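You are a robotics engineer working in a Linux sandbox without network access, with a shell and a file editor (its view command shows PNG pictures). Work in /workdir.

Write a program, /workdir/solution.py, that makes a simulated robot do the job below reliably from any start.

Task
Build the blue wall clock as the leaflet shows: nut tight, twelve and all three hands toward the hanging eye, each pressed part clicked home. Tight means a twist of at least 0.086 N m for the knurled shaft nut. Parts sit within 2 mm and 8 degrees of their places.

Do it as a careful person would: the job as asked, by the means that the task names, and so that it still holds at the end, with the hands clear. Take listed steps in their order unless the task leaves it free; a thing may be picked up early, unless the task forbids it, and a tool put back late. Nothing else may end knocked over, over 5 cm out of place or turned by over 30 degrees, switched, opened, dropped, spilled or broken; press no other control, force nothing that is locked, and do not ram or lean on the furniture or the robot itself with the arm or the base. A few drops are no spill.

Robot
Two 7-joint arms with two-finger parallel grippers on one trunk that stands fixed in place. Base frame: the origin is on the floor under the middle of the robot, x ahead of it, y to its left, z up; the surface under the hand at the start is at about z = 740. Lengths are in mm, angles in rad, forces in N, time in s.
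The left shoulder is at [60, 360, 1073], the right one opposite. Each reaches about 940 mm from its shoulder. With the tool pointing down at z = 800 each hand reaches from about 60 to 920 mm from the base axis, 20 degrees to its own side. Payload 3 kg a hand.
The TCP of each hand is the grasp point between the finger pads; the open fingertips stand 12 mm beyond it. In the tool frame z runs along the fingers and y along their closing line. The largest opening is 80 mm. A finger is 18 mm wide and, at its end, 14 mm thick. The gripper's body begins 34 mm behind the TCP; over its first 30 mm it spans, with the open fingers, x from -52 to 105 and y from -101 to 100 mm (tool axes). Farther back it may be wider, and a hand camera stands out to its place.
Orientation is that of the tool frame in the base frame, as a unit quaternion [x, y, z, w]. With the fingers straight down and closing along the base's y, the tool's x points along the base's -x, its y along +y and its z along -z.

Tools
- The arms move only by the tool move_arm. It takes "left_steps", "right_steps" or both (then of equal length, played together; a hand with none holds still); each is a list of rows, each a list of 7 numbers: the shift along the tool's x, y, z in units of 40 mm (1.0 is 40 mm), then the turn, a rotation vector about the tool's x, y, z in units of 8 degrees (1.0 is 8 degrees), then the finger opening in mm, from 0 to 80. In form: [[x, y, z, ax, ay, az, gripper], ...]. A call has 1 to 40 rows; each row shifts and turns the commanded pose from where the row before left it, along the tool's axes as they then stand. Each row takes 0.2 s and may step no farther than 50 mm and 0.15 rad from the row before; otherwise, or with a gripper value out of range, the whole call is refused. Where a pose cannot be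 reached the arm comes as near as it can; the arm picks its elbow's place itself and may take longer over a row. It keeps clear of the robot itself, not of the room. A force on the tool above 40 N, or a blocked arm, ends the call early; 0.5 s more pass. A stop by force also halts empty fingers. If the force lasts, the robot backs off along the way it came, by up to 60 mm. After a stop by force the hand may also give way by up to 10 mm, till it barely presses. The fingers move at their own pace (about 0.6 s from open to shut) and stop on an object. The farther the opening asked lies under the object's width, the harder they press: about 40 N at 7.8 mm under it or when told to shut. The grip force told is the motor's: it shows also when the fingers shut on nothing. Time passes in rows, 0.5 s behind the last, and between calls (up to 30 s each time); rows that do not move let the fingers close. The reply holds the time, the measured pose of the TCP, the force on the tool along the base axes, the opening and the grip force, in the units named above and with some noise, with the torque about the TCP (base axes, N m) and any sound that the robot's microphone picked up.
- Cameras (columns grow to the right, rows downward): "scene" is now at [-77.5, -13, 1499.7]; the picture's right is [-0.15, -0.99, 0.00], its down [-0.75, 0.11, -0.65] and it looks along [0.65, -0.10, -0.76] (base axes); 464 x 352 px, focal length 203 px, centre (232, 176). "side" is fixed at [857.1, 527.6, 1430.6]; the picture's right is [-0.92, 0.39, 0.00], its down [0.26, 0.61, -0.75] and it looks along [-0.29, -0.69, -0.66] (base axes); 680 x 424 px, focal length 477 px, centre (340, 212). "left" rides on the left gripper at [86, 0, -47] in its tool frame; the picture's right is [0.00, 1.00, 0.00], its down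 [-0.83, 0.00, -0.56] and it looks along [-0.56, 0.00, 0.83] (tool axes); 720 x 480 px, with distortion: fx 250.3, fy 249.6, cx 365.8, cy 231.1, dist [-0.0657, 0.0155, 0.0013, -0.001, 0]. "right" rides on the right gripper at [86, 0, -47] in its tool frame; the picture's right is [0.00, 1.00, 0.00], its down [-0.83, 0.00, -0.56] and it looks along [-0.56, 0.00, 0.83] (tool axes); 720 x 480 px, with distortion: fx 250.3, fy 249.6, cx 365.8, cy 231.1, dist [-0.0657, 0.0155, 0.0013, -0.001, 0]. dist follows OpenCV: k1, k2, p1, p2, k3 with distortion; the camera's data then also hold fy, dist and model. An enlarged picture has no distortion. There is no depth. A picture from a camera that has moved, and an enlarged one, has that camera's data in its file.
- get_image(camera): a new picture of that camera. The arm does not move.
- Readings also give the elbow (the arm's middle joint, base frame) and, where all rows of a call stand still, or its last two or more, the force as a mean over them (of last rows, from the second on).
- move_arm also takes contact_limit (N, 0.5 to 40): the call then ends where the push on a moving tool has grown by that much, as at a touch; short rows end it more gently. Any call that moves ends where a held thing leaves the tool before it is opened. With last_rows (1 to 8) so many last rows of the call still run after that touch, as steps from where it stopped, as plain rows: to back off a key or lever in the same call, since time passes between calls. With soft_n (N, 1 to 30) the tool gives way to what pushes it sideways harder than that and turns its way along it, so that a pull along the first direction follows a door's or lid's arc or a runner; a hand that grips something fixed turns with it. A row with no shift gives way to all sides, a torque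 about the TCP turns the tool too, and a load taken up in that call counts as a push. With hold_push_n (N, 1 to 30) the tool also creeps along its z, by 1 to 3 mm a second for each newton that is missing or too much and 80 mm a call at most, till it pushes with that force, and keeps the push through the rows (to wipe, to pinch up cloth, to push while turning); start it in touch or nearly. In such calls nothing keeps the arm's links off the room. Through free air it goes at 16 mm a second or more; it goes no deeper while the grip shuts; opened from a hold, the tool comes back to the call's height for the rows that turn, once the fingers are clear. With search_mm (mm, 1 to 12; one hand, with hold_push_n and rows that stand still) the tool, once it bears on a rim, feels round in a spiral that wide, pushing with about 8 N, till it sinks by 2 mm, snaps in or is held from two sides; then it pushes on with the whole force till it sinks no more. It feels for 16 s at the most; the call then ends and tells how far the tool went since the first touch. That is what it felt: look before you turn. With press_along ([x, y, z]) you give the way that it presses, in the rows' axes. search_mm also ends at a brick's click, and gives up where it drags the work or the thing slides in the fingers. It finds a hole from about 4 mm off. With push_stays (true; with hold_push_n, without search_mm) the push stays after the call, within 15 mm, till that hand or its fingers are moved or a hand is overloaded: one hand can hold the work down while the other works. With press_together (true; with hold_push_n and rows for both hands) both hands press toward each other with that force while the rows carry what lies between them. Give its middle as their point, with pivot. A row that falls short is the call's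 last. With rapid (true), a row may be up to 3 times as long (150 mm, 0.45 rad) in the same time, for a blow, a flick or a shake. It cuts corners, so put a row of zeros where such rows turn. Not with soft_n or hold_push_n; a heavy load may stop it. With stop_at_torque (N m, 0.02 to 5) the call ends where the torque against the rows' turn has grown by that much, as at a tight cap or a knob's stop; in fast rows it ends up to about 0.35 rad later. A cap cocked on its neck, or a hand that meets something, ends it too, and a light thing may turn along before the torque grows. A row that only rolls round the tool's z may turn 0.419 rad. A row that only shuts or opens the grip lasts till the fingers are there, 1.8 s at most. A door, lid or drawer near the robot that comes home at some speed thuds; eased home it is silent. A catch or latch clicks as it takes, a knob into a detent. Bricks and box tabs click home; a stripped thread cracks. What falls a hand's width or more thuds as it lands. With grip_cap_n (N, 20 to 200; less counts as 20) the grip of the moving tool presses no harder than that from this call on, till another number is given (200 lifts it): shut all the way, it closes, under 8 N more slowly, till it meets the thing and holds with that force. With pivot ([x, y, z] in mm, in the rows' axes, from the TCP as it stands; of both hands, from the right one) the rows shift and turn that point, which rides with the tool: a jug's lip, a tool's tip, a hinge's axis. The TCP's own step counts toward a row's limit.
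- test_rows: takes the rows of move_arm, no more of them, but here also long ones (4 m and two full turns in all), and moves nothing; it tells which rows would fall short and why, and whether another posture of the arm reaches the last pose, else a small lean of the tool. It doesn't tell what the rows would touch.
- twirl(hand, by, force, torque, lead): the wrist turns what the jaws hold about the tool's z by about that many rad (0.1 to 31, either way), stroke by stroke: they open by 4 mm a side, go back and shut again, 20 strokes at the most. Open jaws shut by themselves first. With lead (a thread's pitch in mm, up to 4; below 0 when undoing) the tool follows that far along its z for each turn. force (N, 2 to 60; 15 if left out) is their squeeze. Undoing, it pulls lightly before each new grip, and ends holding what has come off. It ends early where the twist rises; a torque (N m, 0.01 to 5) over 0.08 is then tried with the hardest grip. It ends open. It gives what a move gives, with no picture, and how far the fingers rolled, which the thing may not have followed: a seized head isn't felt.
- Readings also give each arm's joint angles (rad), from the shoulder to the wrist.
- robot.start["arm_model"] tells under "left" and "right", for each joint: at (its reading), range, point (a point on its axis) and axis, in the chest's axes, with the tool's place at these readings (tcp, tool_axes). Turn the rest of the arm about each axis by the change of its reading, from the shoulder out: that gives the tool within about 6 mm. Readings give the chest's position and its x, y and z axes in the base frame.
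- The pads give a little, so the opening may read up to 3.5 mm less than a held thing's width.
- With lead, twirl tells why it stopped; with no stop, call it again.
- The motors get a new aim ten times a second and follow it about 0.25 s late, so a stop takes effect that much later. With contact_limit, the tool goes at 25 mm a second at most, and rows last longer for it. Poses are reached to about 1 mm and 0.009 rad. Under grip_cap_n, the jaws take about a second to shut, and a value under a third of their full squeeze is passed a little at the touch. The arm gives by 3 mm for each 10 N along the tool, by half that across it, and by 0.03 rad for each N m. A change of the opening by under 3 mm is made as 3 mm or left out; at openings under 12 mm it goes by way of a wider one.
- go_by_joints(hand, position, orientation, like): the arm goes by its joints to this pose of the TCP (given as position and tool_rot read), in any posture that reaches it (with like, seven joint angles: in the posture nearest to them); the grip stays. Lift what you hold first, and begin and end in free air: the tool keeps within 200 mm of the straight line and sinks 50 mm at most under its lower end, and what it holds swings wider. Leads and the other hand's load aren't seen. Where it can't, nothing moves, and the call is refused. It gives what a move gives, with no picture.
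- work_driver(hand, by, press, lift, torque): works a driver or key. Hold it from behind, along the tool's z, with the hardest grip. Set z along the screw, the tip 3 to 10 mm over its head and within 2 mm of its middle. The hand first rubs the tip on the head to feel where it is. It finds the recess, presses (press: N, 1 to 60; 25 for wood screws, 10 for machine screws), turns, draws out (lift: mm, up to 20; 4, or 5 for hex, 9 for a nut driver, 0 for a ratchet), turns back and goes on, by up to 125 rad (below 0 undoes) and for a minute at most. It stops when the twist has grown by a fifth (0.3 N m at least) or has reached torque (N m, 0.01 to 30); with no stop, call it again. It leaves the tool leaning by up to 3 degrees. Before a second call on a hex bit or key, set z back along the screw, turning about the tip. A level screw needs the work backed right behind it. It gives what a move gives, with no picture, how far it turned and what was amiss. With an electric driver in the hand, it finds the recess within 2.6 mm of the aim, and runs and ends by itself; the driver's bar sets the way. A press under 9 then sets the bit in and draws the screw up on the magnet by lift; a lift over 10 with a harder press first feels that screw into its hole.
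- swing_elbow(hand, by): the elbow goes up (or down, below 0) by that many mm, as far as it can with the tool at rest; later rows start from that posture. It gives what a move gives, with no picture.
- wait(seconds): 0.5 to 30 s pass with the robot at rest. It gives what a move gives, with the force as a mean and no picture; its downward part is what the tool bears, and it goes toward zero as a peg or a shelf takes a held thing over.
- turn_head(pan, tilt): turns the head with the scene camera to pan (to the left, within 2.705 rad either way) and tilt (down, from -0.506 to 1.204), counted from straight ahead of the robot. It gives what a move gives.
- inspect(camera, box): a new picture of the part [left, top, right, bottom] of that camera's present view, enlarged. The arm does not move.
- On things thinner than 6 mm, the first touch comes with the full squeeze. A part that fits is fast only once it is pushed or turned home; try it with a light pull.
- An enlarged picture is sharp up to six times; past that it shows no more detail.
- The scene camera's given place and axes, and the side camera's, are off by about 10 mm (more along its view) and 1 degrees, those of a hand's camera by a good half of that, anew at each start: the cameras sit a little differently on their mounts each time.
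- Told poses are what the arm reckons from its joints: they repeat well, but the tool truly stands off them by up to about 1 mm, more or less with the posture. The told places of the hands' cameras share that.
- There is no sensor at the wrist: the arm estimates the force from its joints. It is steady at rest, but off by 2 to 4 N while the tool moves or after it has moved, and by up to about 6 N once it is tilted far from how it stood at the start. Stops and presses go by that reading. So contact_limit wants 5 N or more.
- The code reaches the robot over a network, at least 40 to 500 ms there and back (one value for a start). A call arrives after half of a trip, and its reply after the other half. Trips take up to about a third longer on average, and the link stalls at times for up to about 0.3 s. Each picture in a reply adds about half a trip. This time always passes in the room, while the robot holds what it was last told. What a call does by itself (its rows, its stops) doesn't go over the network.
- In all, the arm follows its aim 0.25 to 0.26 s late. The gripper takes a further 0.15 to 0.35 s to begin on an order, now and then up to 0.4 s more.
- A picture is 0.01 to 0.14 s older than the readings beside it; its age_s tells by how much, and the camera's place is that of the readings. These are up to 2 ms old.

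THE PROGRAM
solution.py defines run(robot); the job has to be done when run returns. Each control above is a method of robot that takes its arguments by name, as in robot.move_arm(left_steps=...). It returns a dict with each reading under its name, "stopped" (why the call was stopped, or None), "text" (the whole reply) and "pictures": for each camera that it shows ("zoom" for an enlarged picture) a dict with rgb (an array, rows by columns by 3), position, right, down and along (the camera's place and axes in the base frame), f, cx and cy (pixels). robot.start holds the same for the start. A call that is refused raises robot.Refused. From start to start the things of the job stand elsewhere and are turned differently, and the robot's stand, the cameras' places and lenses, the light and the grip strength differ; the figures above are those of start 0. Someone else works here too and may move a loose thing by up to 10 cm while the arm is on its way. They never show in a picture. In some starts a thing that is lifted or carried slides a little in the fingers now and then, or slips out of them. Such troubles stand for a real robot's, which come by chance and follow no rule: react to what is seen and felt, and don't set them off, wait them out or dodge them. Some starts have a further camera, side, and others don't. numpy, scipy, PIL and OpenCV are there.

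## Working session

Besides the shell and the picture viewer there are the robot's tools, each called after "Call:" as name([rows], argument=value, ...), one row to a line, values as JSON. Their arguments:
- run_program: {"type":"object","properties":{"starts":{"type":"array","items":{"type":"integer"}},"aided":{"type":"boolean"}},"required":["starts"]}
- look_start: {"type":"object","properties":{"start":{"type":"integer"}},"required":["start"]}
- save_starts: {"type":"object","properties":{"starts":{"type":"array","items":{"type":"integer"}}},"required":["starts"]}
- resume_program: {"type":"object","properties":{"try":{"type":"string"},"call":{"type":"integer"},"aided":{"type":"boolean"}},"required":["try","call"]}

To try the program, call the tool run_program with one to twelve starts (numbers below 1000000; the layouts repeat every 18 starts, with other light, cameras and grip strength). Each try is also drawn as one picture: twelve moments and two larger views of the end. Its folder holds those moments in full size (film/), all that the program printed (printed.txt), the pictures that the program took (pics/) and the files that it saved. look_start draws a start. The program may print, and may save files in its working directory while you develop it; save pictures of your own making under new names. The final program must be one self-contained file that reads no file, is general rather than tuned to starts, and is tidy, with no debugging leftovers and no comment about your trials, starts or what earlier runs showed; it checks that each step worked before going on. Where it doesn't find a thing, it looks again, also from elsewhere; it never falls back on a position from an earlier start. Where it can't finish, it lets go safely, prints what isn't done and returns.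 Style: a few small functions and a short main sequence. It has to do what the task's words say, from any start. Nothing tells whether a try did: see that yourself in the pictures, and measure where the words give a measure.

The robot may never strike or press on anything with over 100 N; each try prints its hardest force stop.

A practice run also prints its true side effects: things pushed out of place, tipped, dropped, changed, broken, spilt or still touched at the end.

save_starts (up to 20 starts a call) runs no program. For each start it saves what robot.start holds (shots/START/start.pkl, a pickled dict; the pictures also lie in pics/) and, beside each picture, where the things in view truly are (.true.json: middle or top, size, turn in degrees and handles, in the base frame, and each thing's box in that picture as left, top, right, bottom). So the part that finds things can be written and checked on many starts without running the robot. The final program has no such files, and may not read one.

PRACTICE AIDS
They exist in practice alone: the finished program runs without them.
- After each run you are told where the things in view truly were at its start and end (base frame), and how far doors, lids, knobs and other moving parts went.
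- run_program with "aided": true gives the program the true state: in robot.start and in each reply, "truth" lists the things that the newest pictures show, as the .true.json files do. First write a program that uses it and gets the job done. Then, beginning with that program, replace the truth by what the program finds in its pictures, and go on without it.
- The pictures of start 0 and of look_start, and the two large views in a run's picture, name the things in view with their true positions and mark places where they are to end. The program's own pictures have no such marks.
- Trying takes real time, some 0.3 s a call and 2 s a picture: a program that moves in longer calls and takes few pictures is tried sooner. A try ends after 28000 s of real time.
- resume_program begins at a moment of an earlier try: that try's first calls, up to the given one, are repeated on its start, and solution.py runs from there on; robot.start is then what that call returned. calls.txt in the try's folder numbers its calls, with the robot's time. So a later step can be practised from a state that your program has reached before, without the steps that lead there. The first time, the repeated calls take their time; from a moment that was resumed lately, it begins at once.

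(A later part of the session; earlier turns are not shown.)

```bash
cd /workdir && cat src/a_geom.py src/b_vision.py src/b_where.py
```

```text
"""Builds the blue wall clock as its leaflet shows.

Each part is found roughly by its colour and then exactly by fitting a model of its edges to an
enlarged picture of a hand camera. The same fit on the fingers tells how that camera is mounted.
Lengths are in mm, angles in degrees, poses are 4 x 4 matrices. A part's own frame has z up and
y toward twelve o'clock.
"""
import collections
import dataclasses
import itertools
import math
import re

import cv2
import numpy as np
from scipy import ndimage
from scipy.spatial.transform import Rotation


class Trouble(Exception):
    """A step did not work."""


# ---------------------------------------------------------------- poses

def pose(x=0.0, y=0.0, z=0.0, yaw=0.0, pitch=0.0, roll=0.0):
    m = np.eye(4)
    m[:3, :3] = Rotation.from_euler('ZYX', [yaw, pitch, roll], degrees=True).as_matrix()
    m[:3, 3] = x, y, z
    return m


inv = np.linalg.inv
norm = np.linalg.norm


def carry(m, points):
    return np.asarray(points, float) @ m[:3, :3].T + m[:3, 3]


def wrap(angle, period=360.0):
    return (angle + period / 2) % period - period / 2


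def yaw_of(m):
    return math.degrees(math.atan2(-m[0, 1], m[1, 1]))


def lean_of(m):
    return math.degrees(math.acos(min(1.0, abs(m[2, 2]))))


def level(m):
    return pose(*m[:3, 3], yaw_of(m))


def unrolled(m):
    return pose(*m[:3, 3], math.degrees(math.atan2(m[1, 0], m[0, 0])), -math.degrees(math.asin(m[2, 0])))


def raised(m, dz):
    return pose(z=dz) @ m


def tool_down(point, yaw):
    """The tool pose at a point with the fingers down; at yaw 0 its camera looks ahead."""
    return pose(*point, yaw, 180)


# ---------------------------------------------------------------- edge models and their fit
# A model is an array with a row for each point of an edge: place, tangent, and the colour that
# the left of the tangent has more of than the right (ANY: unknown).

ANY = (0.0, 0.0, 0.0)
LIGHT = (0.58, 0.58, 0.58)
DARK = (-0.58, -0.58, -0.58)
PALE = (0.2, 0.5, 0.85)
RED = (0.75, -0.45, -0.45)
GREEN = (-0.7, 0.7, 0.0)
GOLD = (0.7, 0.45, -0.55)


def line(a, b, colour=ANY, gap=1.0):
    a, b = np.array(a, float), np.array(b, float)
    n = max(2, round(norm(b - a) / gap))
    places = a + np.outer(np.linspace(0.12, 0.88, n), b - a)
    return np.c_[places, np.tile([*(b - a) / norm(b - a), *colour], (n, 1))]


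def outline(corners, z, colour=ANY, gap=1.0):
    """A level polygon, its corners counter-clockwise; the colour is that of its inside."""
    pairs = zip(corners, [*corners[1:], corners[0]])
    return np.vstack([line((*a, z), (*b, z), colour, gap) for a, b in pairs])


def circle(radius, z, colour=ANY, n=40, at=(0, 0), middle=0.0, span=360.0):
    """A level circle, or an arc about the direction middle; the colour is that of its inside."""
    a = np.radians(middle + span * ((np.arange(n) + 0.5) / n - 0.5))
    c, s = np.cos(a), np.sin(a)
    return np.c_[at[0] + radius * c, at[1] + radius * s, np.full(n, z), -s, c, np.zeros(n),
                 np.tile(colour, (n, 1))]


def bearing(eye, at=(0, 0)):
    return math.degrees(math.atan2(eye[1] - at[1], eye[0] - at[0]))


def disc(radius, bottom, top, eye, colour, n=16):
    """The outline of an upright cylinder as seen from the eye."""
    return np.vstack([circle(radius, top, colour, n, middle=bearing(eye) + 180, span=165),
                      circle(radius, bottom, colour, n, middle=bearing(eye), span=165)])


def mirrored(edges):
    """The edges and their image across the y axis."""
    return np.vstack([edges, edges * [-1, 1, 1, 1, -1, -1, 1, 1, 1]])


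def placed(m, edges):
    return np.c_[carry(m, edges[:, :3]), edges[:, 3:6] @ m[:3, :3].T, edges[:, 6:]]


class View:
    """A picture without distortion and the pose of the camera that took it."""

    def __init__(self, picture, camera, tool=None, opening=0.0):
        self.rgb = cv2.GaussianBlur(picture['rgb'].astype(np.float32), (0, 0), 0.7)
        self.f = picture['f']
        self.centre = np.array([picture['cx'], picture['cy']]) - 0.5
        self.camera = camera
        self.eye = camera[:3, 3]
        self.tool, self.opening = tool, opening

    def pixels(self, points):
        q = (np.asarray(points, float) - self.eye) @ self.camera[:3, :3]
        return self.centre + self.f * q[..., :2] / np.maximum(q[..., 2:], 1.0)

    def scale(self, point):
        """Pixels to the mm at a point."""
        return self.f / max(20.0, (point - self.eye) @ self.camera[:3, 2])

    def shows(self, uv, margin=3):
        size = np.array(self.rgb.shape[1::-1])
        return ((uv > margin) & (uv < size - 1 - margin)).all(-1)

    def clear(self, points):
        """Which of the points the fingers do not hide."""
        if self.tool is None:
            return np.ones(len(points), bool)
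        eye, points = carry(inv(self.tool), self.eye), carry(inv(self.tool), points)
        hidden = np.zeros(len(points), bool)
        for x in (9, 3, -3, -9):
            share = (x - eye[0]) / np.minimum(points[:, 0] - eye[0], -1e-3)
            _, y, z = (eye + share[:, None] * (points - eye)).T
            beside = np.abs(y) - self.opening / 2
            hidden |= (share < 1.01) & (z < 12.5) & (beside > -0.4) & (beside < 15.5 + (-6 - z).clip(0) * 0.8)
        return ~hidden

    def sample(self, uv, image=None):
        flat = uv.reshape(len(uv), -1, 2).astype(np.float32)
        image = self.rgb if image is None else image
        values = cv2.remap(image, flat, None, cv2.INTER_LINEAR, borderMode=cv2.BORDER_REPLICATE)
        return values.reshape(*uv.shape[:-1], -1)

    def colours(self, points):
        return self.sample(self.pixels(points))

    def edges(self, model, m):
        """The edges of a model at a pose that the picture can show."""
        edges = placed(m, model(carry(inv(m), self.eye)))
        seen = self.clear(edges[:, :3]) & self.shows(self.pixels(edges[:, :3]))
        return edges[seen] if seen.mean() > 0.2 else edges

    def project(self, edges):
        """Pixels of the edge points, and the unit normals to the left of their tangents."""
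        uv = self.pixels(edges[..., :3])
        along = self.pixels(edges[..., :3] + 0.05 * edges[..., 3:6]) - uv
        along /= norm(along, axis=-1, keepdims=True) + 1e-9
        return uv, along[..., ::-1] * [1, -1]

    def edge_offsets(self, edges, reach):
        """For each edge point: pixels to the picture's edge along its normal, and its strength."""
        uv, normal = self.project(edges)
        steps = np.arange(-math.ceil(reach) - 2, math.ceil(reach) + 3)
        across = uv[:, None] + steps[:, None] * normal[:, None]
        along = normal[:, None, ::-1] * [1, -1]
        profile = sum(self.sample(across + k * along) for k in (-2, 0, 2)) / 3
        rise = contrast(profile[:, 2:] - profile[:, :-2], edges[:, None, 6:])
        before, peak, after = rise[:, :-2], rise[:, 1:-1], rise[:, 2:]
        merit = np.sqrt(peak.clip(0)) * np.exp(-0.7 * (steps[2:-2] / reach) ** 2)
        pick = np.arange(len(uv)), (merit * (peak >= before) * (peak >= after)).argmax(1)
        before, peak, after = before[pick], peak[pick], after[pick]
        fraction = 0.5 * (after - before) / np.maximum(2 * peak - before - after, 1e-3)
        strength = ((peak - 3) / 7).clip(0, 1) * (peak >= before) * (peak >= after) * self.shows(uv)
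        return steps[2:-2][pick[1]] + fraction.clip(-1, 1), strength, uv, normal

    def scan(self, model, poses, step):
        """How well a model's edges lie on the picture's at each of many poses, a step apart."""
        blur = max(1.0, 0.45 * step * self.scale(poses[len(poses) // 2][:3, 3]))
        soft = cv2.GaussianBlur(self.rgb, (0, 0), blur) * blur * 2.5
        dv, du = np.gradient(soft, axis=(0, 1))
        scores = []
        for _, group in itertools.groupby(poses, key=lambda m: m[:3, :3].round(3).tobytes()):
            group = np.array(list(group))
            middle = group[len(group) // 2]
            edges = self.edges(model, middle)
            edges = edges[::1 + len(edges) // 160]
            normal = self.project(edges)[1]
            uv = self.pixels(edges[:, :3] + (group[:, None, :3, 3] - middle[:3, 3]))
            rise = contrast(self.sample(uv, du) * normal[:, :1] + self.sample(uv, dv) * normal[:, 1:], edges[:, 6:])
            scores.append((rise / (np.abs(rise) + 25) * self.shows(uv)).mean(1))
        return np.concatenate(scores)


def contrast(change, colour):
    return np.where(colour.any(-1), (change * colour).sum(-1), 0.8 * norm(change, axis=-1))


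def fit(sights, start, slack, reach=2.0):
    """Moves a pose till the models lie on the edges of their views; sights are (view, model).

    A model is a function of the camera's place in the part's frame. slack is how far the pose
    may be expected to move: x, y, z, and the turns about these. Returns the pose and the share
    of the edge points that the pictures bear out.
    """
    m, moved = start.copy(), np.zeros(6)
    prior = np.diag(1 / (np.r_[slack[:3], np.radians(slack[3:])] + 1e-5) ** 2)
    for shrink in (1, 1, 0.6, 0.6, 0.35, 0.35, 0.2, 0, 0, 0):
        rows, errors, weights, agree = [], [], [], []
        for view, model in sights:
            edges = view.edges(model, m)
            scale = view.scale(edges[:, :3].mean(0))
            width = max(3.0, reach * shrink * scale)
            offset, strength, uv, normal = view.edge_offsets(edges, width)
            slope = np.stack([((view.pixels(edges[:, :3] + d) - uv) * normal).sum(1) * 100
                              for d in np.eye(3) / 100], 1)
            rows.append(np.c_[slope, np.cross(edges[:, :3] - m[:3, 3], slope)])
            errors.append(offset)
            weights.append(strength / (1 + (offset / (0.33 * width)) ** 2) ** 2 / (0.33 * width) ** 2)
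            agree.append((strength > 0.3) & (np.abs(offset) < max(1.3, 0.12 * scale)))
        rows, errors, weights = np.vstack(rows), np.concatenate(errors), np.concatenate(weights)
        step = np.linalg.solve(rows.T * weights @ rows + prior, rows.T * weights @ errors - prior @ moved)
        moved += step
        m[:3, 3] += step[:3]
        m[:3, :3] = Rotation.from_rotvec(step[3:]).as_matrix() @ m[:3, :3]
    return m, np.concatenate(agree).mean()


def locate(sights, guess, within, slack, turns=(np.eye(4),), step=1.0):
    """Searches so many mm along x, y and z around a guess, with these turns, and fits the best."""
    axes = [np.arange(-round(w / step), round(w / step) + 1) * step for w in within]
    shifts = np.array(list(itertools.product(*axes)))
    poses = np.repeat([guess @ turn for turn in turns], len(shifts), 0)
    poses[:, :3, 3] += np.tile(shifts, (len(turns), 1))
    tried = []
    for m in poses[np.argsort(-sum(view.scan(model, poses, step) for view, model in sights))[:200]]:
        if all(norm(m[:3, 3] - t[:3, 3]) > 2.1 * step or norm(m[:3, :3] - t[:3, :3]) > 0.3 for t in tried):
            tried.append(m)
    return max((fit(sights, m, slack, 1.5 * step) for m in tried[:4]), key=lambda found: found[1])


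# ---------------------------------------------------------------- colour patches and their search
# A tint is log(red / green), log(blue / green) and the log of the brightness over the mat's.

BROWN = [(0.4, -0.28, -0.4)]
BLUE = [(-0.24, 0.61, -0.07)]
BLACK = [(0.05, -0.06, -0.65)]
LEAF = [(-0.5, -0.4, 0.1)]
SCARLET = [(0.85, -0.2, 0.15), (0.6, -0.15, 0.4)]
WHITE = [(0.05, -0.09, 0.95)]
BRASS = [(0.24, -0.8, 0.6), (0.05, -0.65, 0.9)]

Patch = collections.namedtuple('Patch', 'tints radius hole start end', defaults=(0, (0, 0), None))


def patch_weights(patch, points):
    """A patch is what lies within its radius of a point or line; it counts against its surroundings."""
    way = np.subtract(patch.end or patch.start, patch.start)
    share = ((points - patch.start) @ way / max(way @ way, 1e-9)).clip(0, 1)
    distance = norm(points - patch.start - share[..., None] * way, axis=-1)
    inside = (distance >= patch.hole) & (distance <= patch.radius)
    around = (distance > patch.radius + 2) & (distance < patch.radius * 1.2 + 7) | (distance < patch.hole - 2)
    return inside / inside.sum() - around / around.sum()


def likely_poses(view, part, centre, radius):
    """Where a part's patches match the picture within a radius of a centre: (score, pose)."""
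    pitch = 1.0 if radius < 200 else 1.5
    grid = lambda half: np.dstack(np.meshgrid(*[np.arange(-(half // pitch), half // pitch + 1) * pitch] * 2))
    floor, window = grid(radius) + centre[:2], grid(part.size + 15)
    uv = view.pixels(np.dstack([floor, np.full(floor.shape[:2], TABLE + part.top)]))
    logs, shown = np.log(view.sample(uv) + 6), view.shows(uv)
    grey = shown & (np.ptp(logs, axis=-1) < 0.2) & (floor[..., 0] > centre[0])
    usual = np.percentile(logs[grey], 40) if grey.any() else logs.mean()
    tints = np.dstack([logs[..., 0] - logs[..., 1], logs[..., 2] - logs[..., 1], logs.mean(-1) - usual])
    alike = lambda tint: np.exp(-(((tints - tint) / (0.2, 0.25, 0.45)) ** 2).sum(-1)) * shown
    turns = np.arange(0, 360, 10 if len(part.patches) > 1 else 360)
    scores = 1.0
    for patch in part.patches:
        likeness = np.max([alike(tint) for tint in patch.tints], 0).astype(np.float32)
        kernels = [patch_weights(patch, window @ pose(yaw=turn)[:2, :2]) for turn in turns]
        matches = np.array([cv2.filter2D(likeness, -1, kernel) for kernel in kernels])
        scores = scores * (matches.clip(0) + 0.03) ** (1 / len(part.patches))
    best = scores.max(0)
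    peaks = np.argwhere((best == ndimage.maximum_filter(best, 21)) & (best > 0.13))
    return [(best[i, j], pose(*floor[i, j], TABLE + part.rest, turns[scores[:, i, j].argmax()])) for i, j in peaks]
```

```bash
cd /workdir && cat src/c_models.py src/c_parts.py
```

```text
# ---------------------------------------------------------------- the things' shapes

def fingers(opening):
    """The edges of both fingers, in the tool's frame."""
    one = placed(pose(y=opening / 2), np.vstack([
        line((8.95, 9.43, -6), (8.75, 9.5, 9.6), DARK), line((9.2, 14.18, -6), (8.7, 14.3, 9.6), LIGHT, 2),
        line((6.9, 9, 10.83), (5.85, 0.5, 11.38), DARK), line((-8.7, 8.03, -6.37), (9, 8.03, -6.37), DARK, 1.2),
        line((-8.7, 0, -5.86), (-8.7, 8, -6.06), DARK), line((8.3, 23.58, -18), (9.8, 15.18, -6), DARK, 2)]))
    return lambda eye: np.vstack([one, one * [1, -1, 1, -1, 1, -1, 1, 1, 1]])


def block(left, right, front, back, bottom, top, eye, colour, gap):
    """The outline of an upright box: the foot of each side that faces the eye, else its top."""
    corners = [(left, front), (right, front), (right, back), (left, back), (left, front)]
    faces = eye[1] < front, eye[0] > right, eye[1] > back, eye[0] < left
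    return np.vstack([line((*a, bottom if seen else top), (*b, bottom if seen else top), colour, gap)
                      for a, b, seen in zip(corners, corners[1:], faces)])


def behind_wall(edges, eye, radius, top):
    """Leaves out the edges that a round wall hides."""
    share = ((top - edges[:, 2:3]) / (eye[2] - edges[:, 2:3])).clip(0, 1)
    return edges[norm(edges[:, :2] + share * (eye[:2] - edges[:, :2]), axis=1) < radius - 0.5]


def case_outside(eye):
    return np.vstack([circle(67.9, 23, ANY, 30, middle=bearing(eye) + 180, span=200),
                      circle(10.9, 21.5, GOLD, 20, (0, 85.5), 90, 240)])


def case_edges(eye):
    ribs = [(-31.6, -28.6, -27, 27), (28.6, 31.6, -27, 27), (-27, 27, -31.6, -28.6), (-27, -9, 28.6, 31.6),
            (9, 27, 28.6, 31.6)]
    inside = np.vstack([mirrored(circle(2.13, 22, DARK, 8, (38.1, 38.15))),
                        *(block(*rib, 5.7, 11.9, eye, LIGHT, 5) for rib in ribs)])
    return np.vstack([case_outside(eye), circle(62.2, 23, DARK, 40), behind_wall(inside, eye, 62.2, 23)])


def movement_edges(eye):
    arm = [(3.98, 0.91), (0.91, 0.91), (0.91, 3.98)]
    plus = [(20.83 + x * c - y * s, -3.81 + x * s + y * c) for c, s in ((1, 0), (0, 1), (-1, 0), (0, -1))
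            for x, y in arm]
    return np.vstack([
        outline(plus, 17.5, LIGHT), outline([(-24.48, -4.49), (-18.61, -4.49), (-18.61, -1.69), (-24.48, -1.69)], 17.5, LIGHT, 0.7),
        line((-7, 16.68, 17.5), (-1, 16.68, 17.5), LIGHT), line((1, 16.68, 17.5), (7, 16.68, 17.5), LIGHT),
        line((-2.46, 20, 17.5), (-2.46, 26, 17.5), LIGHT), line((-4.44, 24, 17.5), (-4.44, 20, 17.5), LIGHT),
        circle(4, 17.5, GOLD, 10, middle=bearing(eye), span=160),
        outline([(-27.8, -10.85), (27.8, -10.85), (27.8, 27.8), (-27.8, 27.8)], 17.5, ANY, 6)])


def battery_edges(eye):
    """Its x axis runs toward the yellow plus end."""
    near = math.atan2(eye[2], eye[1])
    half = math.acos(min(1.0, 7.1 / math.hypot(eye[1], eye[2])))
    side = lambda x, a: (x, 7.1 * math.cos(near + a), 7.1 * math.sin(near + a))
    ring = lambda x, colour, seen=True: placed(pose(x, yaw=90, roll=90), circle(
        7.0, 0, colour, 10, middle=math.degrees(near) + (0 if seen else 180), span=120))
    flanks = [line(side(b, -half), side(a, -half), colour, 2) for a, b, colour in ((-24, 11, GREEN), (11, 24, GOLD))]
    flanks += [line(side(a, half), side(b, half), colour, 2) for a, b, colour in ((-24, 11, GREEN), (11, 24, GOLD))]
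    return np.vstack([*flanks, ring(11, (0.9, 0.4, -0.1)), ring(-25, ANY, eye[0] > -25), ring(24.3, ANY, eye[0] < 24.3)])


def rubber_edges(eye):
    return np.vstack([disc(11, 0, 1.7, eye, RED), circle(4.55, 1.7, tuple(-np.array(RED)), 10, middle=bearing(eye), span=140)])


def brass_edges(eye):
    return np.vstack([disc(9.95, 0, 0.6, eye, ANY), circle(4.6, 0.6, ANY, 10, middle=bearing(eye), span=140)])


def nut_edges(eye):
    return np.vstack([circle(8.6, 5.5, ANY, 16, middle=bearing(eye) + 180, span=150), circle(4.3, 5.5, ANY, 20)])


def dial_edges(eye):
    """Its origin lies in the face."""
    tick = outline([(-1.08, 49.33), (1.08, 49.33), (1.08, 57.13), (-1.08, 57.13)], 0, LIGHT, 2)
    ring = np.vstack([circle(5.15, 0, LIGHT, 8, (0, 51.08), -90, 220), circle(1.8, 0, DARK, 6, (0, 51.08))])
    marks = [placed(pose(yaw=30 * hour), tick if hour % 3 else ring) for hour in range(12)]
    for x, y in ((18.7, 32), (-2.8, 37), (-21.5, 32.3), (-15.7, 32.3), (-35, 18.7)):
        marks += [line((x + 0.8, y - 2.5, 0), (x + 0.8, y + 2.5, 0), LIGHT, 1.2),
                  line((x - 0.8, y + 1.5, 0), (x - 0.8, y - 2.5, 0), LIGHT, 1.2)]
    return np.vstack([behind_wall(np.vstack(marks), eye, 63.7, 20.25), circle(62.1, 20.25, DARK, 24),
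                      circle(63.7, 20.25, ANY, 12, middle=bearing(eye) + 180, span=160)])


def stud_edges(eye):
    """Its origin lies in its top."""
    near = bearing(eye)
    steep = eye[2] > 1.3 * norm(eye[:2])
    return np.vstack([circle(4.32, 0, ANY, 24), circle(5.53, -5.7, ANY, 12, middle=near, span=150),
                      circle(5.53, -1.25, ANY, 24 if steep else 12, middle=near, span=360 if steep else 170)])


def hand_edges(radius, height, bore, blade, colour):
    """A hand with its hub's foot at the origin; blade is the right half of its outline."""
    half = np.vstack([line((*a, 0.8), (*b, 0.8), colour, 3) for a, b in zip(blade, blade[1:])])
    hole = circle(bore, height, ANY, 12 if bore else 0)
    return lambda eye: np.vstack([disc(radius, 0, height, eye, colour), hole, mirrored(half)])


short_edges = hand_edges(6.05, 2.75, 2.8, [(2.82, 9), (4.08, 25.1), (0, 35.1)], PALE)
long_edges = hand_edges(5.34, 2.8, 1.92, [(2.08, 9), (3.14, 37.5), (0, 52.6)], PALE)
sweep_edges = hand_edges(4.35, 3.5, 0, [(0.74, 9), (1.14, 38.2), (0, 56.8)], RED)


def bezel_edges(eye):
    lugs = np.vstack([block(a, b, -3.5, 3.5, 1.5, 13.8, eye, GOLD, 2) for a, b in ((-82.7, -68), (68, 82.7))])
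    return np.vstack([circle(67.6, 12.5, GOLD, 48), circle(59.46, 13, tuple(-np.array(GOLD)), 48),
                      lugs[np.abs(lugs[:, 0]) > 69]])


# ---------------------------------------------------------------- the kit

TABLE = 740.0
FACE = 25.7

Grip = collections.namedtuple('Grip', 'pose opening width')


def grips(places, opening, width):
    """Grips at places (x, y, z, yaw of the tool), each with the hand either way round."""
    return [Grip(tool_down(place[:3], place[3] + turn), opening, width) for place in places for turn in (0, 180)]


def on_wall(radius, z, angles):
    return [(*carry(pose(yaw=angle), (radius, 0, z)), angle + 90) for angle in angles]


@dataclasses.dataclass(eq=False)
class Part:
    name: str
    edges: object
    patches: list
    size: float             # it lies within this radius of its origin
    rest: float             # height of its origin over the table where it lies ready
    top: float              # the same for its patches
    grips: list
    seat: np.ndarray        # its pose in the finished clock's case
    hover: float = 0.0      # so far over its seat it is clear of everything
    rim: float = 0.0        # no higher over its seat it has entered
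    push: tuple = ()        # where on it the fingertips press it home, and their opening
    period: int = 360       # turned by so much it is the same; 0 if it is round
    margin: float = 58.0    # the room that it, or what it lies on, takes on the table
    squeeze: float = 200.0
    tight: bool = False     # its way in has to be felt for
    clicks: bool = True
    rolls: bool = False     # it may lie aslant
    pose: np.ndarray = None


def kit():
    """The parts in the leaflet's order."""
    hub = lambda width: grips([(0, 0, 12.3, 90)], 24, width)
    ring = dict(rest=19, period=0, clicks=False)
    washer = dict(ring, top=20, rim=4.5, push=((0, 0, 1), 11), squeeze=20)
    hand = dict(rest=19.8, top=20, rim=2.4, tight=True)
    return [
        Part('case', case_edges, [Patch(BROWN, 64)], 97, 0, 14, grips(on_wall(65, 25, (0, -90, 180)), 18, 4.4),
             np.eye(4)),
        Part('movement', movement_edges,
             [Patch(BLACK, 27), Patch(WHITE, 4, 0, (0, 21), (0, 33)), Patch(WHITE, 3, 0, (21, -4)),
              Patch(WHITE, 2.5, 0, (-21.5, -3))], 42, 0, 17, grips([(0, 0, 30, 0), (0, 0, 30, 90)], 24, 6.7),
             pose(z=4.3), hover=11, rim=3.5, push=((0, 0, 17.5), 13), margin=45),
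        Part('battery', battery_edges, [Patch(LEAF, 6, 0, (-19, 0), (5, 0)), Patch(BRASS, 6, 0, (17.5, 0))], 27, 9, 12,
             grips([(15.5, 0, 9, 0), (-15.5, 0, 9, 0)], 24, 12.9) + grips([(0, 3, 11, 90), (0, -3, 11, 90)], 62, 49),
             pose(0, -18.2, 12.6), hover=20, rim=14.5, push=((0, -2.3, 7), 0), margin=30, rolls=True),
        Part('rubber washer', rubber_edges, [Patch(SCARLET, 10.5, 4.5)], 12, grips=grips([(0, 0, 10, 0)], 30, 20.7),
             seat=pose(z=21.8), hover=22, **washer),
        Part('dial', dial_edges, [Patch(BLUE, 62)], 66, 14, 22,
             grips(on_wall(62.9, 21.25, [a for a in range(0, 360, 30) if a % 90]), 14, 1.2), pose(z=FACE),
             hover=19, rim=2.5, push=((0, 0, 0), 14), margin=66, clicks=False),
        Part('brass washer', brass_edges, [Patch(BRASS + WHITE, 9.5, 4.5)], 11, grips=grips([(0, 0, 10, 0)], 30, 18.6),
             seat=pose(z=FACE + 0.2), hover=18, **washer),
        Part('nut', nut_edges, [Patch(WHITE, 8.5, 4.3)], 11, top=24, grips=grips([(0, 0, 13.5, 0)], 28, 16.3),
             seat=pose(z=FACE + 0.8), hover=17.5, rim=5.2, tight=True, **ring),
        *(Part(f'stud at {hour}', stud_edges, [Patch(BRASS + WHITE, 5)], 9, 27, 27, grips([(0, -4.5, 8.2, 90)], 22, 8.9),
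               pose(yaw=-30 * hour) @ pose(0, 51.05, FACE + 5.7), hover=8, rim=3, push=((0, -4.5, 0), 0), period=0,
               tight=True) for hour in (12, 3, 6, 9)),
        Part('short hand', short_edges, [Patch(WHITE, 3.5, 0, (0, 7), (0, 28)), Patch(WHITE, 6, 2.5)], 36,
             grips=hub(10.4), seat=pose(z=FACE + 7.8), hover=11.5, push=((0, 0, 2.5), 7.5), **hand),
        Part('long hand', long_edges, [Patch(WHITE, 2.6, 0, (0, 7), (0, 46)), Patch(WHITE, 5.3, 2)], 53,
             grips=hub(8.9), seat=pose(z=FACE + 11.1), hover=8.5, push=((0, 0, 2.5), 5.5), **hand),
        Part('sweep hand', sweep_edges, [Patch(SCARLET, 1.3, 0, (0, 6), (0, 48)), Patch(SCARLET, 4.3)], 57,
             grips=hub(7.4), seat=pose(z=FACE + 15.3), hover=5, push=((0, 0, 3.3), 0), **hand),
        Part('bezel', bezel_edges, [Patch(BRASS, 67, 60)], 84, 0.5, 12, grips([(78.5, 0, 15, 0)], 20, 7.4),
             pose(z=FACE + 9.2), hover=15, rim=5, push=((0, 0, 13), 60), period=180, margin=84)]
```

```bash
cd /workdir && cat src/d_arm.py src/z_debug.py mock.py lib.py
```

```text
# ---------------------------------------------------------------- the arms

CAMERA = pose(86.2, 0, -47.4, pitch=-34.27) @ pose(yaw=90)
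REACH = 790.0
TIP = 12.0


class Arm:
    """One arm with its hand camera."""

    def __init__(self, robot, side):
        self.robot, self.side = robot, side
        self.shoulder = np.array([60.0, 360.0 if side == 'left' else -360.0])
        self.lens = robot.start['pictures'][side]
        self.mount = CAMERA
        self.opening = 80.0
        self.clicked = False
        self.read(robot.start)

    def hear(self, reply):
        for sound in re.findall('snap|click|pop', ' '.join(re.findall('heard.*', reply['text']))):
            self.clicked = sound != 'pop'
        return reply

    def read(self, reply):
        get = lambda name: np.array(reply[f'{self.side}_{name}'], float)
        self.tool = pose(*get('position'))
        self.tool[:3, :3] = Rotation.from_quat(get('tool_rot')).as_matrix()
        self.force, self.width = get('force'), float(get('gripper_width'))
        return self.hear(reply)

    def play(self, rows, **options):
        """Tells whether the rows ran to their end."""
        rows = [[*map(float, row), self.opening] for row in rows]
        return not self.read(self.robot.move_arm(**{f'{self.side}_steps': rows}, **options))['stopped']

    def move(self, *goals, step=40.0, **options):
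        """Moves through the goals in rows of at most a step; tells whether it went all the way."""
        rows = []
        for here, goal in zip((self.tool, *goals), goals):
            shift = goal[:3, 3] - here[:3, 3]
            turn = Rotation.from_matrix(here[:3, :3].T @ goal[:3, :3]).as_rotvec()
            n = max(1, math.ceil(norm(shift) / step), math.ceil(norm(turn) / 0.14))
            for k in range(n):
                axes = here[:3, :3] @ Rotation.from_rotvec(turn * k / n).as_matrix()
                rows.append(np.r_[shift @ axes / n / 40, np.degrees(turn) / n / 8])
        return all(self.play(rows[first:first + 40], **options) for first in range(0, len(rows), 40))

    def stay(self, seconds, **options):
        self.play(np.zeros((round(seconds / 0.2), 6)), **options)

    def lift(self, height, step=25.0):
        self.move(raised(self.tool, height), step=step)

    def lower(self, depth, step=1.5, limit=6):
        """Goes down till it touches something."""
        return not self.move(raised(self.tool, -depth), step=step, contact_limit=limit)

    def span(self, m):
        return norm(m[:2, 3] - self.shoulder)

    def twist(self, m):
        """The wrist's angle at a pose of the tool."""
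        return wrap(yaw_of(m) - bearing(m[:3, 3], self.shoulder) + 45) - 45

    def effort(self, m):
        """How awkward a pose of the tool is."""
        twist, span = self.twist(m), self.span(m)
        beyond = span > REACH or span < 235 or not -205 < twist < 115
        return 0.02 * span + max(0, span - 740) + 0.1 * abs(twist) + 1000 * beyond

    def near(self, m, reach=REACH - 15):
        """The pose nearest to this one that is well within reach."""
        return pose(*(m[:2, 3] - self.shoulder) * (np.clip(self.span(m), 250, reach) / self.span(m) - 1)) @ m

    def travel(self, goal, height=TABLE + 100):
        """Goes up, across and down to a goal, turning the wrist the way it has room."""
        height = max(height, min(self.tool[2, 3], goal[2, 3]))
        ends = [np.r_[m[:2, 3], max(height, m[2, 3]), self.twist(m)] for m in (self.tool, goal)]
        way = [tool_down(p[:3], p[3] + bearing(p, self.shoulder)) for p in np.linspace(*ends, 4)]
        if norm(ends[0] - ends[1]) < 60:
            way = [way[0], way[-1]]
        if not self.move(*way[int(self.tool[2, 3] > height - 1):], goal, step=45) or norm((self.tool - goal)[:3, 3]) > 15:
            raise Trouble(f'the {self.side} arm did not get through')

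    def park(self):
        self.travel(tool_down((420, math.copysign(520, self.shoulder[1]), TABLE + 340), 0), TABLE + 220)

    def settle(self, goal, point=(0, 0, 0)):
        """Corrects till a point of the tool is where it would be at the goal."""
        for _ in range(3):
            miss = carry(goal, point) - carry(self.tool, point)
            if np.abs(miss).max() < 0.5:
                break
            self.move(pose(*miss * (np.abs(miss) > 0.4)) @ self.tool)

    def grip(self, opening, **options):
        self.opening = min(80.0, float(opening))
        self.stay(0.6 if opening else 1.0, **options)

    def press(self):
        """Presses down ever harder, giving way sideways, till something clicks or the arm stops."""
        inward = (self.shoulder - self.tool[:2, 3]) / self.span(self.tool)
        for _ in range(9):
            depth = 2.3 if self.force[2] < 31 else 7.0
            give = 0.15 * self.force[:2] + 0.12 * depth * inward
            if self.clicked or not self.move(pose(*give, -depth) @ self.tool, step=2.5):
                break

    def ease(self):
        """Takes the load off the tool."""
        self.stay(0.2)
        for _ in range(3):
            if self.force[2] > 4:
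                self.move(pose(*0.15 * self.force[:2], 0.3 * self.force[2]) @ self.tool, step=4)

    def release(self, gap=6.0):
        self.ease()
        self.grip(self.width + gap)
        self.lift(35)

    def look(self, point, radius):
        """An enlarged view of so many mm around a point."""
        q = carry(inv(self.tool @ self.mount), point)
        slope = q[:2] / max(q[2], 1.0)
        k1, k2 = self.lens['dist'][:2]
        r2 = min(slope @ slope, 3.0)
        centre = self.lens['f'] * slope * (1 + k1 * r2 + k2 * r2 ** 2) + [self.lens['cx'], self.lens['cy']]
        half = np.array([1.5, 1.0]) * np.clip(radius * self.lens['f'] * norm(q) / q[2] ** 2, 30, 240)
        centre = centre.clip(half, [720, 480] - half)
        return self.picture(np.r_[centre - half, centre + half])

    def picture(self, box=(0, 0, 720, 480)):
        zoom = self.hear(self.robot.inspect(camera=self.side, box=[round(v) for v in box]))['pictures']['zoom']
        axes = Rotation.from_matrix(np.c_[zoom['right'], zoom['down'], zoom['along']]).as_matrix()
        tool = self.tool.copy()
        tool[:3, :3] = axes @ CAMERA[:3, :3].T
        self.tool = tool
        return View(zoom, tool @ self.mount, tool, self.width)

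    def calibrate(self):
        """Finds the camera's true place on the hand from pictures of the fingers."""
        sights = []
        for opening in (16, 50, 80):
            self.grip(opening)
            self.stay(0.2)
            view = self.picture([360 - 110 - opening, 250 - opening / 8, 360 + 110 + opening, 420 + opening * 0.7])
            view.camera, view.eye, view.tool = CAMERA, CAMERA[:3, 3], None
            sights.append((view, fingers(self.width)))
        rough, _ = locate(sights[1:2], np.eye(4), (14, 14, 18), (3, 3, 3, 0.5, 0.5, 0.5), step=2)
        found, agree = fit(sights, rough, (3, 3, 3, 1, 1, 1), 1.5)
        self.mount = inv(found) @ CAMERA
        return agree


# ---- development only
import pickle, time, re
from PIL import Image
_LOG = open('log.txt', 'w'); _N = [0]; _VIEWS = []
def say(*a):
    print(*[np.round(x, 2) if isinstance(x, (np.ndarray, float)) else x for x in a], file=_LOG, flush=True)
def ps(m):
    r = Rotation.from_matrix(m[:3, :3]).as_euler('ZYX', degrees=True)
    if abs(r[2]) > 90: r = Rotation.from_matrix((m @ pose(pitch=180))[:3, :3]).as_euler('ZYX', degrees=True)
    return '[%.2f %.2f %.2f | %.1f %.1f %.1f]' % (*m[:3, 3], *r)
_read = Arm.read
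def _r(self, reply):
    _read(self, reply)
    if reply is not self.robot.start:
        _N[0] += 1
        extra = [l for l in reply['text'].split('\n') if l and not re.match(r'(time|left_|right_|chest|head |left joints|right joints|truth)', l)]
        say(f"  t{reply['time']:.1f} {self.side[0]}", ps(self.tool), 'w%.1f/%.0f' % (self.width, self.opening), 'g%.0f' % reply[self.side + '_gripper_force'], 'F', self.force.round(1), 'q7 %.2f' % self.joints[6], ' | '.join(extra)[:400])
    return reply
Arm.read = _r
_pic = Arm.picture
def _p(self, box):
    v = _pic(self, box); v.k = len(_VIEWS); _VIEWS.append(v.k); v.side = self.side
    d = dict(v.__dict__); d['rgb'] = v.rgb.round().astype(np.uint8); pickle.dump(d, open('v%03d.pkl' % v.k, 'wb'))
    return v
Arm.picture = _p
def show(view, model, m, tag=''):
    im = view.rgb.clip(0, 255).astype(np.uint8).copy()
    E = view.edges(model, m); off, st, uv, n = view.edge_offsets(E, 3)
    for p, o, s in zip(uv, off, st):
        cv2.circle(im, tuple(np.round(p.clip(-999, 1999) * 8).astype(int)), 10, (0, 255, 0) if s > .3 and abs(o) < 1.5 else (255, 0, 255), -1, cv2.LINE_AA, 3)
    cv2.putText(im, f'{view.k} {tag}', (5, 18), 0, .6, (255, 255, 0), 2)
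    Image.fromarray(im).save('o%03d_%s.jpg' % (view.k, tag.split(' ')[0]), quality=90)
import pickle,sys,os,runpy,json,glob,numpy as np
from scipy.spatial.transform import Rotation as R
class Robot:
    class Refused(Exception): pass
    def __init__(s,k):
        s.start=pickle.load(open(f'/workdir/shots/{k}/start.pkl','rb')); s.r={a:b for a,b in s.start.items() if a!='pictures'}
        T={}
        for f in glob.glob(f'/workdir/shots/{k}/pics/*.true.json'):
            for t in json.load(open(f))['things']: T[t['name'],tuple(t['centre'])]=t
        s.start['truth']=list(T.values()); s.r.update(text='',stopped=None)
    def move_arm(s,**kw):
        for h in('left','right'):
            rows=kw.get(h+'_steps',[]); assert len(rows)<=40
            for row in rows:
                json.dumps(row); assert np.linalg.norm(row[:3])<=1.25 and np.linalg.norm(row[3:6])*8<=8.6 and 0<=row[6]<=80,row
                q=R.from_quat(s.r[h+'_tool_rot']); s.r[h+'_position']=np.array(s.r[h+'_position'])+q.apply(np.array(row[:3])*40)
                s.r[h+'_tool_rot']=(q*R.from_rotvec(np.radians(np.array(row[3:6])*8))).as_quat(); s.r[h+'_gripper_width']=row[6]
        return dict(s.r)
    def twirl(s,**kw): return dict(s.r)
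    wait=test_rows=get_image=twirl
    def inspect(s,camera,box):
        a=R.from_quat(s.r[camera+'_tool_rot']).as_matrix()@R.from_euler('zxy',[90,0,-34.27],degrees=True).as_matrix()
        return dict(pictures=dict(zoom=dict(rgb=np.random.randint(0,9,(48,72,3),np.uint8),f=50,cx=36,cy=24,right=a[:,0],down=a[:,1],along=a[:,2])))
os.makedirs('/tmp/mock',exist_ok=True); os.chdir('/tmp/mock')
runpy.run_path('/workdir/solution.py')['run'](Robot(int(sys.argv[1]))); print('mock ok')
from dev import *
for _f in sorted(glob.glob('/workdir/src/[a-f]_*.py')): exec(open(_f).read())
NOM = pose(86.2, 0, -47.4); NOM[:3, :3] = Rot.from_euler('zxy', [90, 0, -34.27], degrees=True).as_matrix()
def toolof(e):
    c = e['pic']; m = np.eye(4); m[:3, :3] = Rot.from_matrix(np.c_[c['right'], c['down'], c['along']]).as_matrix() @ NOM[:3, :3].T
    m[:3, 3] = e['rep'][e['arm'] + '_position']; return m
def draw(view, m, model, crop=None, zoom=1):
    im = np.clip(view.rgb, 0, 255).astype(np.uint8).copy()
    E = placed(m, model(carry(inv(m), view.eye)))
    off, st, uv, n = view.edge_offsets(E, 3)
    x0 = y0 = 0
    if crop is not None:
        x0, y0 = np.maximum(uv.min(0) - crop, 0).astype(int); x1, y1 = (uv.max(0) + crop).astype(int); im = im[y0:y1, x0:x1]
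    if im.size == 0: return np.zeros((10, 10, 3), np.uint8)
    if zoom > 20: zoom = zoom / max(im.shape[:2])
    im = cv2.resize(im, None, fx=zoom, fy=zoom, interpolation=cv2.INTER_CUBIC)
    for p, o, s in zip(uv, off, st):
        q = (p - [x0, y0] + .5) * zoom - .5
        cv2.circle(im, tuple(np.round(q * 8).astype(int)), 8, (0, 255, 0) if s > .3 and abs(o) < 1.5 else (255, 0, 255), -1, cv2.LINE_AA, 3)
    return im
def fitparams(items, mk, p0, free, reaches=(8, 4, 3), pfree=(0, 1, 5), show=True, gauge=False):
    """items: list of (pose, [(view, extra)]) ; mk(p, extra)->model; optimise named params and poses"""
    p = dict(p0); poses = [m.copy() for m, _ in items]; k = len(pfree)
    def unpack(x):
        q = dict(p); q.update(zip(free, x)); ms = []
        for i, m in enumerate(poses):
            d = np.zeros(6); d[list(pfree)] = x[len(free) + k * i:len(free) + k * i + k]
            mm = m.copy(); mm[:3, 3] += d[:3]; mm[:3, :3] = Rot.from_rotvec(np.radians(d[3:])).as_matrix() @ m[:3, :3]; ms.append(mm)
        return q, ms
    for reach in reaches:
        obs = []
        for i, (m, (_, vs)) in enumerate(zip(poses, items)):
            for v, ex in vs:
                eye = carry(inv(m), v.eye); off, st, uv, n = v.edge_offsets(placed(m, mk(p, ex)(eye)), reach)
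                obs.append((i, v, ex, eye, uv + off[:, None] * n, n, np.sqrt(st)))
        def f(x):
            q, ms = unpack(x)
            return np.concatenate([((v.pixels(carry(ms[i], mk(q, ex)(eye)[:, :3])) - t) * n).sum(1) * w for i, v, ex, eye, t, n, w in obs] + [.3 * (x - x0)] + ([300 * np.mean([np.r_[m[:3, 3], np.degrees(Rot.from_matrix(m[:3, :3]).as_rotvec())] for m in ms], 0)] if gauge else []))
        x0 = np.r_[[p[a] for a in free], np.zeros(k * len(poses))]
        x = x0.copy(); nfix = len(x0) + (6 if gauge else 0)
        for sc in (reach / 2, reach / 4, reach / 8):
            e = f(x); w = 1 / np.sqrt(1 + (e / sc) ** 2); w[-nfix:] = 1
            r = least_squares(lambda y: f(y) * w, x, max_nfev=3); x = r.x
        p, poses = unpack(r.x)
    if show: print({a: round(float(p[a]), 2) for a in free}, 'med', np.median(np.abs(r.fun)).round(2))
    return p, poses
def views(tag):
    """[(start, view, truth dict)] of the data set"""
    M = pickle.load(open('/workdir/mounts.pkl', 'rb')); out = []
    for s, (LOG, T) in logs().items():
        for e in LOG:
            if e['tag'] == tag: out.append((s, View(e['pic'], toolof(e) @ M[s, e['arm']]), T))
    return out
def truth(T, name):
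    ts = [t for t in T if t['name'] == name]; t = ts[0]
    return pose(*t['centre'][:2], t['foot_top_z'][0], t['yaw'])
def ortho(v, m, z, half, res, grid=10):
    n = int(2 * half / res); g = (np.arange(n) - (n - 1) / 2) * res; X, Y = np.meshgrid(g, -g)
    im = np.clip(v.colours(carry(m, np.stack([X, Y, X * 0 + z], -1))) * 1.3, 0, 255).astype(np.uint8).copy()
    if grid:
        for a in np.arange(-(half // grid), half // grid + 1) * grid:
            for b in np.arange(-(half // grid), half // grid + 1) * grid:
                cv2.circle(im, (round(a / res + (n - 1) / 2), round(b / res + (n - 1) / 2)), 1 if a or b else 3, (0, 255, 0), -1)
    return im
FLIP = pose(pitch=180)
def ps(m):
    r = Rotation.from_matrix(m[:3, :3]).as_euler('ZYX', degrees=True)
    if abs(r[2]) > 90: r = Rotation.from_matrix((m @ pose(pitch=180))[:3, :3]).as_euler('ZYX', degrees=True)
    return '[%.2f %.2f %.2f | %.1f %.1f %.1f]' % (*m[:3, 3], *r)
def getview(run, k):
    if isinstance(k, str): k = int(sorted(glob.glob(f'/workdir/runs/{run}/o*_{k}.jpg'))[0].split('/o')[-1][:3])
    v = View.__new__(View); v.__dict__.update(pickle.load(open(f'/workdir/runs/{run}/v{k:03d}.pkl', 'rb'))); v.rgb = v.rgb.astype(np.float32); return v
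def logged(run, tag):
    import re
    l = [l for l in open(f'/workdir/runs/{run}/log.txt') if l.startswith(tag + ' [')][0]
    return pose(*[float(x) for x in re.findall(r'-?\d+\.\d+', l)[:6]])
```

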